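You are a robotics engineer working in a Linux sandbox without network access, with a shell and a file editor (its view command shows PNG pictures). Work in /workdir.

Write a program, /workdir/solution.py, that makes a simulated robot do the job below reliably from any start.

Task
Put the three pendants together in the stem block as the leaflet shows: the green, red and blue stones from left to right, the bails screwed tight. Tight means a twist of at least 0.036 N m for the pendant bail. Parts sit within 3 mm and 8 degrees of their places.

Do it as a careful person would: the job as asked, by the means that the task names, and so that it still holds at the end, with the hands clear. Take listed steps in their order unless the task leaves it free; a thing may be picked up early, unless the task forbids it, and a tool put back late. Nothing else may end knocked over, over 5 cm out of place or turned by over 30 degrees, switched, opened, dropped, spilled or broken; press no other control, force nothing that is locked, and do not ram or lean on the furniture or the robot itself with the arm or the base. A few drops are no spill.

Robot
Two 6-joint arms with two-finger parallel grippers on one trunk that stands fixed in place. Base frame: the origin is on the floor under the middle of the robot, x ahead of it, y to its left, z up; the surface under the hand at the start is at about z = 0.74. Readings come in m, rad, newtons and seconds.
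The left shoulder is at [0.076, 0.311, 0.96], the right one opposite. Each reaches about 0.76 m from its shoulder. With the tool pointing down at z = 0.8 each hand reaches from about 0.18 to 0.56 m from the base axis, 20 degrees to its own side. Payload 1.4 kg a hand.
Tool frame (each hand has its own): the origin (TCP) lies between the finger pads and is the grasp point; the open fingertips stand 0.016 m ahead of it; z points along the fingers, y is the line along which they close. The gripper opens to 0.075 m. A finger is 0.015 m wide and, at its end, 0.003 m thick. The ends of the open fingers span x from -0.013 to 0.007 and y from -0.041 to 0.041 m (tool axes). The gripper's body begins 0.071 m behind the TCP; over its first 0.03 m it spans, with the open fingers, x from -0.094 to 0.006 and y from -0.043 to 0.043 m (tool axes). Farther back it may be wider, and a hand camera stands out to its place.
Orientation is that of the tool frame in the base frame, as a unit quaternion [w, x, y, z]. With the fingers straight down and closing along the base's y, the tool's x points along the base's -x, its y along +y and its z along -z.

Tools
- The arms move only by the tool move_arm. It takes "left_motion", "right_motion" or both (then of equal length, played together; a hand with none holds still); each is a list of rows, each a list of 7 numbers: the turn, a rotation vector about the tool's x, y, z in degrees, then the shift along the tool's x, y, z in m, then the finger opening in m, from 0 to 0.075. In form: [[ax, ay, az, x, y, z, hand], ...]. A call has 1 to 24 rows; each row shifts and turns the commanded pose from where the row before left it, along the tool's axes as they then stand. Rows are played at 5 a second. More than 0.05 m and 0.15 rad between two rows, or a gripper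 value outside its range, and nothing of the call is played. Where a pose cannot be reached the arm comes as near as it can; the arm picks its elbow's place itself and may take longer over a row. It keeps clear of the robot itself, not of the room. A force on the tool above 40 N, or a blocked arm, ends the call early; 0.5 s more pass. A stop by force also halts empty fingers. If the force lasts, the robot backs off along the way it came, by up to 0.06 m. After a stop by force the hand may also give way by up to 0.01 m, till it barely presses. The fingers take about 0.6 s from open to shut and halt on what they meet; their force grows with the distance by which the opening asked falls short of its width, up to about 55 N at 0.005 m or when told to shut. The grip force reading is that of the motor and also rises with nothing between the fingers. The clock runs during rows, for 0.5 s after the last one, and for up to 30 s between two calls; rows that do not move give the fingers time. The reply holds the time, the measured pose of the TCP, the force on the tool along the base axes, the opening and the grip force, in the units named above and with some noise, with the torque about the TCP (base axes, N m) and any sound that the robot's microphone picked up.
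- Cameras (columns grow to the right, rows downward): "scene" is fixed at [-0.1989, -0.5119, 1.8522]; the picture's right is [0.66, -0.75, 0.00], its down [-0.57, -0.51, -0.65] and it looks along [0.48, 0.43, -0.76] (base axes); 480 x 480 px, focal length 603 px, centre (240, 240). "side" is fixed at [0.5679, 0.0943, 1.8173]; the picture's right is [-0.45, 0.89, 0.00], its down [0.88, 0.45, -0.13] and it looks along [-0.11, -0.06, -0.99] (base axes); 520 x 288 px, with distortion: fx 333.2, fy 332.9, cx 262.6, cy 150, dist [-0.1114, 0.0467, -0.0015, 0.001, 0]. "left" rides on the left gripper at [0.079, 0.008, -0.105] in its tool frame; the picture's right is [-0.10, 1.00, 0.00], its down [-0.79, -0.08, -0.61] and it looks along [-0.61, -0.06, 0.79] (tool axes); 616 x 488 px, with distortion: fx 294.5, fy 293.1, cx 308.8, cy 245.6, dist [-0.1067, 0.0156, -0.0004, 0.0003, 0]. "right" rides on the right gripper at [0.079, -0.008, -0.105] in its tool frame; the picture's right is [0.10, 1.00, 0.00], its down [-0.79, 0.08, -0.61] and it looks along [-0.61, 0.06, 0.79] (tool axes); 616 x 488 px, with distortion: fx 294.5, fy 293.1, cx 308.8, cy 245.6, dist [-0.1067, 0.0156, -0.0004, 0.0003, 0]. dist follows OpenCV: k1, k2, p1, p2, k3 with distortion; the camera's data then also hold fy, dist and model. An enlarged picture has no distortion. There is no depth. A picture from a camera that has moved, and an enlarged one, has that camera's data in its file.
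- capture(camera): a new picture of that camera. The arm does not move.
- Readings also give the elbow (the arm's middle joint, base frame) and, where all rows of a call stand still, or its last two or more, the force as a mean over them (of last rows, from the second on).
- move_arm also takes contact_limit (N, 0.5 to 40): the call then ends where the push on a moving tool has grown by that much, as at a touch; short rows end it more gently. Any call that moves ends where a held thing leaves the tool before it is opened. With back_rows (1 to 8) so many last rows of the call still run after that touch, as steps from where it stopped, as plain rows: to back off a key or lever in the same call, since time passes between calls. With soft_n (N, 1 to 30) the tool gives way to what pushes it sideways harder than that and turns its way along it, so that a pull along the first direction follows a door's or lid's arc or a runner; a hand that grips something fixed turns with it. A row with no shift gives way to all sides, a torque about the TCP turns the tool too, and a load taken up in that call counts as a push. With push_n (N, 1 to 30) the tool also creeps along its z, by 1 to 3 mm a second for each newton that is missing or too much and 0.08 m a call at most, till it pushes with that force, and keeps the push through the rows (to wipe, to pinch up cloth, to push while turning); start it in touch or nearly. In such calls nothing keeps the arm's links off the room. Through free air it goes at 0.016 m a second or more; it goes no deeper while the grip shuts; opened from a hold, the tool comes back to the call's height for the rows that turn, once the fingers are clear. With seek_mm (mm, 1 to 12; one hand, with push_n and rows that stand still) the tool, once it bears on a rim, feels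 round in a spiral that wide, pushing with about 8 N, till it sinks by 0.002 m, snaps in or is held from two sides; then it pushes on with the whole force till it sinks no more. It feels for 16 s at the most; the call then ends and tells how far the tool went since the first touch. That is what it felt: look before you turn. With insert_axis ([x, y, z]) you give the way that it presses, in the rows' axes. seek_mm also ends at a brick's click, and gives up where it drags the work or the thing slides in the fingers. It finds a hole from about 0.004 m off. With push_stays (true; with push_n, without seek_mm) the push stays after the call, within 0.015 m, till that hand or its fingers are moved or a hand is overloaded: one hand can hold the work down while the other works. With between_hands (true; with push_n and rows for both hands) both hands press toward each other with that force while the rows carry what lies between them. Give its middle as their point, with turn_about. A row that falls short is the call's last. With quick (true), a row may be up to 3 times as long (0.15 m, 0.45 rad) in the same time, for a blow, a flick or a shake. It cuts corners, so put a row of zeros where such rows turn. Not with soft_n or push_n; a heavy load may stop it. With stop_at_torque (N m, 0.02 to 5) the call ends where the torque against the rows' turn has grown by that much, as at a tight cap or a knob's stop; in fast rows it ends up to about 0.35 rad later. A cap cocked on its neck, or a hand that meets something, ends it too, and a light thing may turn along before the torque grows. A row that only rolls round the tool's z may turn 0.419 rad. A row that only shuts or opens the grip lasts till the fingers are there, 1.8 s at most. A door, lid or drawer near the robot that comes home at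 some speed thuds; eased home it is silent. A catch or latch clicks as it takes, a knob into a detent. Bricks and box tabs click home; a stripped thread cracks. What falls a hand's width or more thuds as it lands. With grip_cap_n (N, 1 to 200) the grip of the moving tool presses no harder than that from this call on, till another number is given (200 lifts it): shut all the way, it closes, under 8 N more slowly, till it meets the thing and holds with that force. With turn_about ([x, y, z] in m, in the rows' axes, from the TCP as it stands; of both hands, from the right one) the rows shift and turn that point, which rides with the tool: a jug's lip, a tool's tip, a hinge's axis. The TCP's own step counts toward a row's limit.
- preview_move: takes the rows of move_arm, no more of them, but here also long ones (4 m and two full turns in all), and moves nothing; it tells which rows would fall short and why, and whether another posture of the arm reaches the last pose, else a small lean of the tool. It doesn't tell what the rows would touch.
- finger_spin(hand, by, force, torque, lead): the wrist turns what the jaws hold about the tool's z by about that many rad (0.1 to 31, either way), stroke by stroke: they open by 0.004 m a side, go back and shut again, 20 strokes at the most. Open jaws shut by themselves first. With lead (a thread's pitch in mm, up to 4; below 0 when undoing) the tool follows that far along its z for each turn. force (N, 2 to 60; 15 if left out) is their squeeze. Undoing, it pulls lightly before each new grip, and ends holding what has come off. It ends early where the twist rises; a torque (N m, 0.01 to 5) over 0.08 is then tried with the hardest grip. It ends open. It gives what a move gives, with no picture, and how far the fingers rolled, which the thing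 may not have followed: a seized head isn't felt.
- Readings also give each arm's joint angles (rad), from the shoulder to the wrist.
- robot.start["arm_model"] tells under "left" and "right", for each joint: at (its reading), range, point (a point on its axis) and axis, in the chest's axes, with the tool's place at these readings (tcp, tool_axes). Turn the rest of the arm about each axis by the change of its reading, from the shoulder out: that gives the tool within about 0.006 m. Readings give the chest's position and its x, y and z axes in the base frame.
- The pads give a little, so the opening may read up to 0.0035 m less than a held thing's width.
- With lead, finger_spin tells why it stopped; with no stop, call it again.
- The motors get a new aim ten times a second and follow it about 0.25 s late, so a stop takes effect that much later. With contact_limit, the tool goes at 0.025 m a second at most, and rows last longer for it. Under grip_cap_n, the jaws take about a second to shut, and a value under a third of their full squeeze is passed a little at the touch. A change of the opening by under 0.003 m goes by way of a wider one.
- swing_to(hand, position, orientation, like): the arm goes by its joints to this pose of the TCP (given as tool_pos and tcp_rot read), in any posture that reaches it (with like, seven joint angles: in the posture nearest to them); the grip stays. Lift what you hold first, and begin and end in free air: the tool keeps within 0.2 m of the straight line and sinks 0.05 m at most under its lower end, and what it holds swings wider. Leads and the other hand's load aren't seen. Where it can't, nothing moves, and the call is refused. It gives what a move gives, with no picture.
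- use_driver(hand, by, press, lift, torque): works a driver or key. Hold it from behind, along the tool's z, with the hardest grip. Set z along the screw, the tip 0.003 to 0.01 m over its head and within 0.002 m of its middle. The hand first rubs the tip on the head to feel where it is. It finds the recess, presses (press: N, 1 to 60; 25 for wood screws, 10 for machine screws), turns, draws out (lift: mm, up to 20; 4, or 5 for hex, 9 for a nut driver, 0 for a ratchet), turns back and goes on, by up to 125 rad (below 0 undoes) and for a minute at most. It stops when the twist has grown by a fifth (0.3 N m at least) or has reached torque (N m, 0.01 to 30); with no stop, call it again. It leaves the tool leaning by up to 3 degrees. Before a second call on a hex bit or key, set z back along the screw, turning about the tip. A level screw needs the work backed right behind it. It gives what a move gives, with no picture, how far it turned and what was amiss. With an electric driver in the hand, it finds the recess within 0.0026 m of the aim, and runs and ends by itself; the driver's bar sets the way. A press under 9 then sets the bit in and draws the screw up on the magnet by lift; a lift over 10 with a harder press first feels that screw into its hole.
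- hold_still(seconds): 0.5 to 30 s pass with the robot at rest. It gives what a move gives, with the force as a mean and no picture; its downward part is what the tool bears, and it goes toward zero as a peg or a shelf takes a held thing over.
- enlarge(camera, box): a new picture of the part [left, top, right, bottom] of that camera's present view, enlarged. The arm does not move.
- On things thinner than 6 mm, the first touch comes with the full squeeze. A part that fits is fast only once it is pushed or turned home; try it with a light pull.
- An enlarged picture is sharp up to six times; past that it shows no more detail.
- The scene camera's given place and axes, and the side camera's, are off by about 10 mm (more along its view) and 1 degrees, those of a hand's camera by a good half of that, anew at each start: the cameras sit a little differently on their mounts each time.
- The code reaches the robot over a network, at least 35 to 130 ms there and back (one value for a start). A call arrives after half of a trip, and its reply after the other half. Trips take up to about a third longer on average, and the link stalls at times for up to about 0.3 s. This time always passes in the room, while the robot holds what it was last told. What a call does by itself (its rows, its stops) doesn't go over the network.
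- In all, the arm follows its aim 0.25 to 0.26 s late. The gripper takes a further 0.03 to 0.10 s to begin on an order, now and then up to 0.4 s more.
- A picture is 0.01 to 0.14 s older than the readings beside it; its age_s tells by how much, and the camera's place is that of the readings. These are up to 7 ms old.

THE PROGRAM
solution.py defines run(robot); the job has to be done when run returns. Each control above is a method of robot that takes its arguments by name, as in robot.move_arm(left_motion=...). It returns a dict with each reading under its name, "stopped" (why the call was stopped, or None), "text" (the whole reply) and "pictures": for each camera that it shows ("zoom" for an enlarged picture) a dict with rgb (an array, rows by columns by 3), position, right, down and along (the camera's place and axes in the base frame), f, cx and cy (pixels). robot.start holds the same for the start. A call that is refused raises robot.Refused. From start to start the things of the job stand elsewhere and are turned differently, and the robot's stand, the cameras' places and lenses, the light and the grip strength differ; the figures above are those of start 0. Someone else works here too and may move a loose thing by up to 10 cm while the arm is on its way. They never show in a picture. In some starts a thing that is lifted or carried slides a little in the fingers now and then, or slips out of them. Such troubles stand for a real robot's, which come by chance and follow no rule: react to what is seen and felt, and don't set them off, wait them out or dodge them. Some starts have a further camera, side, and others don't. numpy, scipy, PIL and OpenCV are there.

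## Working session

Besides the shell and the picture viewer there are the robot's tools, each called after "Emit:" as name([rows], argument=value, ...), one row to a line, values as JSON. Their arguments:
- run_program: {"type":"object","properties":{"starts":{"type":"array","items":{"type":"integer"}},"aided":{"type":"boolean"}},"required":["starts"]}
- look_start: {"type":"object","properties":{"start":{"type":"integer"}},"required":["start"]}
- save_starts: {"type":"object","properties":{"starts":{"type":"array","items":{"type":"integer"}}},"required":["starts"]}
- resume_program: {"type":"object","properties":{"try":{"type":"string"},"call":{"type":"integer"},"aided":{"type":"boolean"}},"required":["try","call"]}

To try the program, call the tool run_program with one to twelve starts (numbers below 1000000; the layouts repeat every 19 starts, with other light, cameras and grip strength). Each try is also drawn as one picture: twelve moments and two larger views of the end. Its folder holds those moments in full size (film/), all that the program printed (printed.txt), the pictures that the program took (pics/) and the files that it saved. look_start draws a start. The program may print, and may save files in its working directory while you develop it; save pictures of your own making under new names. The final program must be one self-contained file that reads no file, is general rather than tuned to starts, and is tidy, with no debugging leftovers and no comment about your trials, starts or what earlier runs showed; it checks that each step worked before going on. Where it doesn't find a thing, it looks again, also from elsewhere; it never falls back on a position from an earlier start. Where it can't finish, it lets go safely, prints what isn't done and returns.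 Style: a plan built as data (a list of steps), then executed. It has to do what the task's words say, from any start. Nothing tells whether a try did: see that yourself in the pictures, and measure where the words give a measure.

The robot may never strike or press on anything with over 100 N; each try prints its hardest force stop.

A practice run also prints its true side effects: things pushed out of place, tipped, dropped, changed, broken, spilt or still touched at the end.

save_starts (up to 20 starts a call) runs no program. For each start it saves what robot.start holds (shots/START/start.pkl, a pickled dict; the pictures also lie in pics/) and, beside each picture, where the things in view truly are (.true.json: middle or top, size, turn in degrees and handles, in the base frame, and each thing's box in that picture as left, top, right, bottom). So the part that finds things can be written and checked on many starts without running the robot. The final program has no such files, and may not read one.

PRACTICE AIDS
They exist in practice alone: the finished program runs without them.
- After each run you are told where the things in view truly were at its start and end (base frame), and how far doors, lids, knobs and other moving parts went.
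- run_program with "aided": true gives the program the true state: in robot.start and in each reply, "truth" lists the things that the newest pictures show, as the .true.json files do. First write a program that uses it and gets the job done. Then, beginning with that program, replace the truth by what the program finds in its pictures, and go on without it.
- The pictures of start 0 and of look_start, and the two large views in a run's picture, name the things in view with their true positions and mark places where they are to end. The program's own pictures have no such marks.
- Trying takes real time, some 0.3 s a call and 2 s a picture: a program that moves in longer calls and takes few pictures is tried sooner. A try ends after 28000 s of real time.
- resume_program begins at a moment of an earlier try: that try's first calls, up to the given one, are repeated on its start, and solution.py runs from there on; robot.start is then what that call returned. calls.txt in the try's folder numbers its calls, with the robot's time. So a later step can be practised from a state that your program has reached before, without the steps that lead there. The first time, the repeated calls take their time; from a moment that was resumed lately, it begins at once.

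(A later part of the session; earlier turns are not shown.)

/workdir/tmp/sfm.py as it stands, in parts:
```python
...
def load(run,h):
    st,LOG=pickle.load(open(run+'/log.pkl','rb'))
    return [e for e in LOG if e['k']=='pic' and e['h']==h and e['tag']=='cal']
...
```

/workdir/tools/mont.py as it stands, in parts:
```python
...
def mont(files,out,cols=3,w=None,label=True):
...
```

Emit:
run_program(starts=[0,2,4,5,6,8,10,13])

```text
start 0: the program ran to its end; ended at 49 s after 94 calls; force stops 0; side effects: none; picture: runs/012_start0/film.png
truly, at the start (base frame, m): stem block middle [0.436, 0.025, 0.75], turned 36.0 degrees; pendant stem middle [0.584, 0.328, 0.774], turned -82.0 degrees; pierced dome middle [0.519, 0.319, 0.765], turned -82.0 degrees; green stone bead middle [0.45, 0.3, 0.755], turned 54.0 degrees; pierced dome middle [0.577, -0.156, 0.767], turned -92.0 degrees; pendant stem middle [0.594, 0.259, 0.774], turned -82.0 degrees; pierced dome middle [0.529, 0.25, 0.765], turned -82.0 degrees; red stone bead middle [0.436, 0.22, 0.755], turned 158.0 degrees; pierced dome middle [0.575, -0.226, 0.767], turned -92.0 degrees; pendant stem middle [0.603, 0.189, 0.774], turned -82.0 degrees; pierced dome middle [0.539, 0.18, 0.765], turned -82.0 degrees; blue stone bead middle [0.577, 0.213, 0.755], turned 0.0 degrees; pierced dome middle [0.572, -0.296, 0.767], turned -92.0 degrees; pendant bail middle [0.473, -0.242, 0.761], turned 63.0 degrees; pendant bail middle [0.409, -0.268, 0.746], turned 90.0 degrees; pendant bail middle [0.472, -0.389, 0.752], turned 55.0 degrees
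truly, at the end (base frame, m): stem block middle [0.436, 0.025, 0.75], turned 36.0 degrees; pendant stem middle [0.584, 0.328, 0.774], turned -82.0 degrees; pierced dome middle [0.519, 0.319, 0.765], turned -82.0 degrees; green stone bead middle [0.45, 0.3, 0.755], turned 54.0 degrees; pierced dome middle [0.577, -0.156, 0.767], turned -92.0 degrees; pendant stem middle [0.594, 0.259, 0.774], turned -82.0 degrees; pierced dome middle [0.529, 0.25, 0.765], turned -82.0 degrees; red stone bead middle [0.436, 0.22, 0.755], turned 158.0 degrees; pierced dome middle [0.575, -0.226, 0.767], turned -92.0 degrees; pendant stem middle [0.603, 0.189, 0.774], turned -82.0 degrees; pierced dome middle [0.539, 0.18, 0.765], turned -82.0 degrees; blue stone bead middle [0.577, 0.213, 0.755], turned 0.0 degrees; pierced dome middle [0.572, -0.296, 0.767], turned -92.0 degrees; pendant bail middle [0.473, -0.242, 0.761], turned 63.0 degrees; pendant bail middle [0.409, -0.268, 0.746], turned 90.0 degrees; stone board middle [0.529, 0.25, 0.752], turned -82.0 degrees

start 2: the program ran to its end; ended at 52 s after 94 calls; force stops 0; side effects: none; picture: runs/012_start2/film.png
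truly, at the start (base frame, m): stem block middle [0.493, 0.011, 0.75], turned -84.0 degrees; pendant stem middle [0.595, 0.34, 0.774], turned -90.0 degrees; pierced dome middle [0.53, 0.34, 0.765], turned -90.0 degrees; green stone bead middle [0.619, 0.135, 0.746], turned 34.0 degrees; pierced dome middle [0.563, -0.178, 0.767], turned -88.0 degrees; pendant stem middle [0.595, 0.27, 0.774], turned -90.0 degrees; pierced dome middle [0.53, 0.27, 0.765], turned -90.0 degrees; red stone bead middle [0.429, 0.094, 0.746], turned 46.0 degrees; pierced dome middle [0.565, -0.248, 0.767], turned -88.0 degrees; pendant stem middle [0.595, 0.2, 0.774], turned -90.0 degrees; pierced dome middle [0.53, 0.2, 0.765], turned -90.0 degrees; blue stone bead middle [0.416, 0.228, 0.746], turned -115.0 degrees; pierced dome middle [0.567, -0.318, 0.767], turned -88.0 degrees; pendant bail middle [0.444, -0.119, 0.746], turned 0.0 degrees; pendant bail middle [0.373, -0.208, 0.752], turned 165.0 degrees; pendant bail middle [0.377, -0.28, 0.752], turned 37.0 degrees
truly, at the end (base frame, m): stem block middle [0.493, 0.011, 0.75], turned -84.0 degrees; pendant stem middle [0.595, 0.34, 0.774], turned -90.0 degrees; pierced dome middle [0.53, 0.34, 0.765], turned -90.0 degrees; green stone bead middle [0.619, 0.135, 0.746], turned 34.0 degrees; pierced dome middle [0.563, -0.178, 0.767], turned -88.0 degrees; pendant stem middle [0.595, 0.27, 0.774], turned -90.0 degrees; pierced dome middle [0.53, 0.27, 0.765], turned -90.0 degrees; red stone bead middle [0.429, 0.094, 0.746], turned 46.0 degrees; pierced dome middle [0.565, -0.248, 0.767], turned -88.0 degrees; pendant stem middle [0.595, 0.2, 0.774], turned -90.0 degrees; pierced dome middle [0.53, 0.2, 0.765], turned -90.0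 degrees; blue stone bead middle [0.416, 0.228, 0.746], turned -115.0 degrees; pierced dome middle [0.567, -0.318, 0.767], turned -88.0 degrees; pendant bail middle [0.444, -0.119, 0.746], turned 0.0 degrees; pendant bail middle [0.373, -0.208, 0.752], turned 165.0 degrees; pendant bail middle [0.377, -0.28, 0.752], turned 37.0 degrees

start 4: the program ran to its end; ended at 51 s after 94 calls; force stops 0; side effects: none; picture: runs/012_start4/film.png
truly, at the start (base frame, m): stem block middle [0.506, -0.061, 0.75], turned -164.0 degrees; pendant stem middle [0.598, 0.346, 0.774], turned -104.0 degrees; pierced dome middle [0.535, 0.362, 0.765], turned -104.0 degrees; green stone bead middle [0.47, 0.075, 0.746], turned 57.0 degrees; pierced dome middle [0.572, -0.205, 0.767], turned -90.0 degrees; pendant stem middle [0.581, 0.278, 0.774], turned -104.0 degrees; pierced dome middle [0.518, 0.294, 0.765], turned -104.0 degrees; red stone bead middle [0.69, 0.307, 0.746], turned 120.0 degrees; pierced dome middle [0.571, -0.275, 0.767], turned -90.0 degrees; pendant stem middle [0.564, 0.21, 0.774], turned -104.0 degrees; pierced dome middle [0.501, 0.226, 0.765], turned -104.0 degrees; blue stone bead middle [0.578, 0.121, 0.746], turned 126.0 degrees; pierced dome middle [0.571, -0.345, 0.767], turned -90.0 degrees; pendant bail middle [0.411, -0.253, 0.746], turned 95.0 degrees; pendant bail middle [0.393, -0.249, 0.752], turned -62.0 degrees; pendant bail middle [0.399, -0.364, 0.752], turned 66.0 degrees
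truly, at the end (base frame, m): stem block middle [0.506, -0.061, 0.75], turned -164.0 degrees; pendant stem middle [0.598, 0.346, 0.774], turned -104.0 degrees; pierced dome middle [0.535, 0.362, 0.765], turned -104.0 degrees; green stone bead middle [0.47, 0.075, 0.746], turned 57.0 degrees; pierced dome middle [0.572, -0.205, 0.767], turned -90.0 degrees; pendant stem middle [0.581, 0.278, 0.774], turned -104.0 degrees; pierced dome middle [0.518, 0.294, 0.765], turned -104.0 degrees; red stone bead middle [0.69, 0.307, 0.746], turned 120.0 degrees; pierced dome middle [0.571, -0.275, 0.767], turned -90.0 degrees; pendant stem middle [0.564, 0.21, 0.774], turned -104.0 degrees; pierced dome middle [0.501, 0.226, 0.765], turned -104.0 degrees; blue stone bead middle [0.578, 0.121, 0.746], turned 126.0 degrees; pierced dome middle [0.571, -0.345, 0.767], turned -90.0 degrees; pendant bail middle [0.411, -0.253, 0.746], turned 95.0 degrees; pendant bail middle [0.393, -0.249, 0.752], turned -62.0 degrees; pendant bail middle [0.399, -0.364, 0.752], turned 66.0 degrees

start 5: the program ran to its end; ended at 51 s after 94 calls; force stops 0; side effects: none; picture: runs/012_start5/film.png
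truly, at the start (base frame, m): stem block middle [0.539, 0.128, 0.75], turned 37.0 degrees; pendant stem middle [0.595, 0.44, 0.774], turned -90.0 degrees; pierced dome middle [0.53, 0.44, 0.765], turned -90.0 degrees; green stone bead middle [0.38, 0.134, 0.746], turned -34.0 degrees; pierced dome middle [0.573, -0.08, 0.767], turned -89.0 degrees; pendant stem middle [0.595, 0.37, 0.774], turned -90.0 degrees; pierced dome middle [0.53, 0.37, 0.765], turned -90.0 degrees; red stone bead middle [0.587, 0.263, 0.755], turned 172.0 degrees; pierced dome middle [0.575, -0.15, 0.767], turned -89.0 degrees; pendant stem middle [0.595, 0.3, 0.774], turned -90.0 degrees; pierced dome middle [0.53, 0.3, 0.765], turned -90.0 degrees; blue stone bead middle [0.482, 0.491, 0.746], turned -14.0 degrees; pierced dome middle [0.576, -0.219, 0.767], turned -89.0 degrees; pendant bail middle [0.498, -0.054, 0.761], turned -83.0 degrees; pendant bail middle [0.416, -0.208, 0.746], turned -10.0 degrees; pendant bail middle [0.471, -0.289, 0.752], turned 143.0 degrees
truly, at the end (base frame, m): stem block middle [0.539, 0.128, 0.75], turned 37.0 degrees; pendant stem middle [0.595, 0.44, 0.774], turned -90.0 degrees; pierced dome middle [0.53, 0.44, 0.765], turned -90.0 degrees; green stone bead middle [0.38, 0.134, 0.746], turned -34.0 degrees; pierced dome middle [0.573, -0.08, 0.767], turned -89.0 degrees; pendant stem middle [0.595, 0.37, 0.774], turned -90.0 degrees; pierced dome middle [0.53, 0.37, 0.765], turned -90.0 degrees; red stone bead middle [0.587, 0.263, 0.755], turned 172.0 degrees; pierced dome middle [0.575, -0.15, 0.767], turned -89.0 degrees; pendant stem middle [0.595, 0.3, 0.774], turned -90.0 degrees; pierced dome middle [0.53, 0.3, 0.765], turned -90.0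 degrees; blue stone bead middle [0.482, 0.491, 0.746], turned -14.0 degrees; pierced dome middle [0.576, -0.219, 0.767], turned -89.0 degrees; pendant bail middle [0.498, -0.054, 0.761], turned -83.0 degrees; pendant bail middle [0.416, -0.208, 0.746], turned -10.0 degrees; pendant bail middle [0.471, -0.289, 0.752], turned 143.0 degrees

start 6: the program ran to its end; ended at 58 s after 94 calls; force stops 0; side effects: none; picture: runs/012_start6/film.png
truly, at the start (base frame, m): stem block middle [0.556, -0.009, 0.75], turned 119.0 degrees; pendant stem middle [0.602, 0.335, 0.774], turned -89.0 degrees; pierced dome middle [0.537, 0.334, 0.765], turned -89.0 degrees; green stone bead middle [0.395, 0.341, 0.746], turned 152.0 degrees; pierced dome middle [0.57, -0.18, 0.767], turned -90.0 degrees; pendant stem middle [0.603, 0.265, 0.774], turned -89.0 degrees; pierced dome middle [0.538, 0.264, 0.765], turned -89.0 degrees; red stone bead middle [0.451, 0.009, 0.746], turned 162.0 degrees; pierced dome middle [0.57, -0.25, 0.767], turned -90.0 degrees; pendant stem middle [0.605, 0.195, 0.774], turned -89.0 degrees; pierced dome middle [0.54, 0.194, 0.765], turned -89.0 degrees; blue stone bead middle [0.452, 0.366, 0.755], turned 62.0 degrees; pierced dome middle [0.57, -0.32, 0.767], turned -90.0 degrees; pendant bail middle [0.422, -0.175, 0.752], turned 63.0 degrees; pendant bail middle [0.416, -0.278, 0.752], turned -34.0 degrees; pendant bail middle [0.567, -0.385, 0.752], turned 96.0 degrees
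truly, at the end (base frame, m): stem block middle [0.556, -0.009, 0.75], turned 119.0 degrees; pendant stem middle [0.602, 0.335, 0.774], turned -89.0 degrees; pierced dome middle [0.537, 0.334, 0.765], turned -89.0 degrees; green stone bead middle [0.395, 0.341, 0.746], turned 152.0 degrees; pierced dome middle [0.57, -0.18, 0.767], turned -90.0 degrees; pendant stem middle [0.603, 0.265, 0.774], turned -89.0 degrees; pierced dome middle [0.538, 0.264, 0.765], turned -89.0 degrees; red stone bead middle [0.451, 0.009, 0.746], turned 162.0 degrees; pierced dome middle [0.57, -0.25, 0.767], turned -90.0 degrees; pendant stem middle [0.605, 0.195, 0.774], turned -89.0 degrees; pierced dome middle [0.54, 0.194, 0.765], turned -89.0 degrees; blue stone bead middle [0.452, 0.366, 0.755], turned 62.0 degrees; pierced dome middle [0.57, -0.32, 0.767], turned -90.0 degrees; pendant bail middle [0.422, -0.175, 0.752], turned 63.0 degrees; pendant bail middle [0.416, -0.278, 0.752], turned -34.0 degrees; pendant bail middle [0.567, -0.385, 0.752], turned 96.0 degrees

start 8: the program ran to its end; ended at 53 s after 94 calls; force stops 0; side effects: none; picture: runs/012_start8/film.png
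truly, at the start (base frame, m): stem block middle [0.468, 0.01, 0.75], turned 179.0 degrees; pendant stem middle [0.595, 0.34, 0.774], turned -90.0 degrees; pierced dome middle [0.53, 0.34, 0.765], turned -90.0 degrees; green stone bead middle [0.689, 0.347, 0.746], turned -47.0 degrees; pierced dome middle [0.57, -0.18, 0.767], turned -90.0 degrees; pendant stem middle [0.595, 0.27, 0.774], turned -90.0 degrees; pierced dome middle [0.53, 0.27, 0.765], turned -90.0 degrees; red stone bead middle [0.435, 0.237, 0.755], turned 37.0 degrees; pierced dome middle [0.57, -0.25, 0.767], turned -90.0 degrees; pendant stem middle [0.595, 0.2, 0.774], turned -90.0 degrees; pierced dome middle [0.53, 0.2, 0.765], turned -90.0 degrees; blue stone bead middle [0.457, 0.397, 0.746], turned -119.0 degrees; pierced dome middle [0.57, -0.32, 0.767], turned -90.0 degrees; pendant bail middle [0.468, -0.119, 0.746], turned 14.0 degrees; pendant bail middle [0.418, -0.251, 0.752], turned -144.0 degrees; pendant bail middle [0.432, -0.334, 0.761], turned -146.0 degrees
truly, at the end (base frame, m): stem block middle [0.468, 0.01, 0.75], turned 179.0 degrees; pendant stem middle [0.595, 0.34, 0.774], turned -90.0 degrees; pierced dome middle [0.53, 0.34, 0.765], turned -90.0 degrees; green stone bead middle [0.689, 0.347, 0.746], turned -47.0 degrees; pierced dome middle [0.57, -0.18, 0.767], turned -90.0 degrees; pendant stem middle [0.595, 0.27, 0.774], turned -90.0 degrees; pierced dome middle [0.53, 0.27, 0.765], turned -90.0 degrees; red stone bead middle [0.435, 0.237, 0.755], turned 37.0 degrees; pierced dome middle [0.57, -0.25, 0.767], turned -90.0 degrees; pendant stem middle [0.595, 0.2, 0.774], turned -90.0 degrees; pierced dome middle [0.53, 0.2, 0.765], turned -90.0 degrees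; blue stone bead middle [0.457, 0.397, 0.746], turned -119.0 degrees; pierced dome middle [0.57, -0.32, 0.767], turned -90.0 degrees; pendant bail middle [0.468, -0.119, 0.746], turned 14.0 degrees; pendant bail middle [0.418, -0.251, 0.752], turned -144.0 degrees; pendant bail middle [0.432, -0.334, 0.761], turned -146.0 degrees

start 10: the program ran to its end; ended at 52 s after 94 calls; force stops 0; side effects: none; picture: runs/012_start10/film.png
truly, at the start (base frame, m): stem block middle [0.499, 0.009, 0.75], turned -87.0 degrees; pendant stem middle [0.591, 0.362, 0.774], turned -80.0 degrees; pierced dome middle [0.527, 0.351, 0.765], turned -80.0 degrees; green stone bead middle [0.542, 0.065, 0.746], turned -80.0 degrees; pierced dome middle [0.555, -0.177, 0.767], turned -90.0 degrees; pendant stem middle [0.603, 0.293, 0.774], turned -80.0 degrees; pierced dome middle [0.539, 0.282, 0.765], turned -80.0 degrees; red stone bead middle [0.446, 0.363, 0.755], turned 118.0 degrees; pierced dome middle [0.555, -0.247, 0.767], turned -90.0 degrees; pendant stem middle [0.615, 0.224, 0.774], turned -80.0 degrees; pierced dome middle [0.551, 0.213, 0.765], turned -80.0 degrees; blue stone bead middle [0.433, -0.005, 0.746], turned -10.0 degrees; pierced dome middle [0.556, -0.317, 0.767], turned -90.0 degrees; pendant bail middle [0.557, -0.116, 0.746], turned -179.0 degrees; pendant bail middle [0.493, -0.309, 0.761], turned -123.0 degrees; pendant bail middle [0.447, -0.382, 0.746], turned 13.0 degrees
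truly, at the end (base frame, m): stem block middle [0.499, 0.009, 0.75], turned -87.0 degrees; pendant stem middle [0.591, 0.362, 0.774], turned -80.0 degrees; pierced dome middle [0.527, 0.351, 0.765], turned -80.0 degrees; green stone bead middle [0.542, 0.065, 0.746], turned -80.0 degrees; pierced dome middle [0.555, -0.177, 0.767], turned -90.0 degrees; pendant stem middle [0.603, 0.293, 0.774], turned -80.0 degrees; pierced dome middle [0.539, 0.282, 0.765], turned -80.0 degrees; red stone bead middle [0.446, 0.363, 0.755], turned 118.0 degrees; pierced dome middle [0.555, -0.247, 0.767], turned -90.0 degrees; pendant stem middle [0.615, 0.224, 0.774], turned -80.0 degrees; pierced dome middle [0.551, 0.213, 0.765], turned -80.0 degrees; blue stone bead middle [0.433, -0.005, 0.746], turned -10.0 degrees; pierced dome middle [0.556, -0.317, 0.767], turned -90.0 degrees; pendant bail middle [0.557, -0.116, 0.746], turned -179.0 degrees; pendant bail middle [0.493, -0.309, 0.761], turned -123.0 degrees; pendant bail middle [0.447, -0.382, 0.746], turned 13.0 degrees

start 13: the program ran to its end; ended at 54 s after 94 calls; force stops 0; side effects: none; picture: runs/012_start13/film.png
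truly, at the start (base frame, m): stem block middle [0.352, 0.121, 0.75], turned -47.0 degrees; pendant stem middle [0.606, 0.459, 0.774], turned -91.0 degrees; pierced dome middle [0.541, 0.461, 0.765], turned -91.0 degrees; green stone bead middle [0.414, 0.316, 0.746], turned -35.0 degrees; pierced dome middle [0.584, -0.127, 0.767], turned -98.0 degrees; pendant stem middle [0.604, 0.389, 0.774], turned -91.0 degrees; pierced dome middle [0.539, 0.391, 0.765], turned -91.0 degrees; red stone bead middle [0.607, 0.038, 0.746], turned -177.0 degrees; pierced dome middle [0.574, -0.196, 0.767], turned -98.0 degrees; pendant stem middle [0.603, 0.319, 0.774], turned -91.0 degrees; pierced dome middle [0.538, 0.321, 0.765], turned -91.0 degrees; pierced dome middle [0.564, -0.265, 0.767], turned -98.0 degrees; pendant bail middle [0.502, 0.012, 0.752], turned 117.0 degrees; pendant bail middle [0.453, -0.021, 0.752], turned -4.0 degrees; pendant bail middle [0.523, -0.218, 0.761], turned 69.0 degrees; stone board middle [0.539, 0.391, 0.752], turned -91.0 degrees
truly, at the end (base frame, m): stem block middle [0.352, 0.121, 0.75], turned -47.0 degrees; pendant stem middle [0.606, 0.459, 0.774], turned -91.0 degrees; pierced dome middle [0.541, 0.461, 0.765], turned -91.0 degrees; green stone bead middle [0.414, 0.316, 0.746], turned -35.0 degrees; pierced dome middle [0.584, -0.127, 0.767], turned -98.0 degrees; pendant stem middle [0.604, 0.389, 0.774], turned -91.0 degrees; pierced dome middle [0.539, 0.391, 0.765], turned -91.0 degrees; red stone bead middle [0.607, 0.038, 0.746], turned -177.0 degrees; pierced dome middle [0.574, -0.196, 0.767], turned -98.0 degrees; pendant stem middle [0.603, 0.319, 0.774], turned -91.0 degrees; pierced dome middle [0.538,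 0.321, 0.765], turned -91.0 degrees; blue stone bead middle [0.638, 0.409, 0.755], turned 27.0 degrees; pierced dome middle [0.564, -0.265, 0.767], turned -98.0 degrees; pendant bail middle [0.502, 0.012, 0.752], turned 117.0 degrees; pendant bail middle [0.453, -0.021, 0.752], turned -4.0 degrees; pendant bail middle [0.523, -0.218, 0.761], turned 69.0 degrees
```

```bash
ls /workdir/runs
```

```text
002_start0
003_start2
005_start2
005_start8
005_start9
006_start9
007_start9
008_start9
009_start2
009_start8
009_start9
010_start8
010_start9
011_start8
012_start0
012_start10
012_start13
012_start2
012_start4
012_start5
012_start6
012_start8
```

```bash
cd /workdir; python - <<'EOF'
import pickle,sys
sys.path.insert(0,'tools');from mont import mont
st,L=pickle.load(open('runs/012_start13/log.pkl','rb'))
ims=[e['c']['rgb'] for e in L if e['h']=='left' and not e['tag'].startswith('tile')]
ims+= [e['c']['rgb'] for e in L if e['h']=='left' and e['tag']=='tile9']
mont(ims,'tmp/m.png',4,480)
for e in L[:5]: print(e['box'],{k:v for k,v in e['c'].items() if k!='rgb'},e['c']['rgb'].shape)
EOF
```

```text
[169, 105, 449, 327] {'position': array([0.2224, 0.3099, 0.9685]), 'right': array([ 0.0942,  0.9948, -0.0367]), 'down': array([ 0.9437, -0.0775,  0.3219]), 'along': array([ 0.3173, -0.065 , -0.9461]), 'f': 615.7, 'cx': 307.7, 'cy': 310.5, 'age_s': 0.024} (488, 616, 3)
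[209, 140, 409, 298] {'position': array([0.2221, 0.3085, 0.967 ]), 'right': array([ 0.0949,  0.9948, -0.0347]), 'down': array([ 0.9467, -0.0794,  0.312 ]), 'along': array([ 0.3076, -0.0625, -0.9494]), 'f': 883.1, 'cx': 307.3, 'cy': 326.9, 'age_s': 0.024} (488, 616, 3)
[0, 0, 616, 488] {'position': array([0.279 , 0.3001, 1.1008]), 'right': array([0.1303, 0.9906, 0.0411]), 'down': array([ 0.4393, -0.0948,  0.8933]), 'along': array([ 0.8888, -0.0983, -0.4475]), 'f': 242.1, 'cx': 309.3, 'cy': 244.9, 'age_s': 0.033} (488, 616, 3)
[20, 20, 266, 215] {'position': array([0.2791, 0.3001, 1.1008]), 'right': array([0.1303, 0.9906, 0.0411]), 'down': array([ 0.4393, -0.0948,  0.8934]), 'along': array([ 0.8888, -0.0983, -0.4475]), 'f': 602.3, 'cx': 703.2, 'cy': 550.7, 'age_s': 0.023} (488, 616, 3)
[185, 20, 431, 215] {'position': array([0.2791, 0.3001, 1.1008]), 'right': array([0.1303, 0.9906, 0.0411]), 'down': array([ 0.4393, -0.0948,  0.8934]), 'along': array([ 0.8888, -0.0983, -0.4475]), 'f': 662.8, 'cx': 310.2, 'cy': 556.8, 'age_s': 0.032} (488, 616, 3)
```

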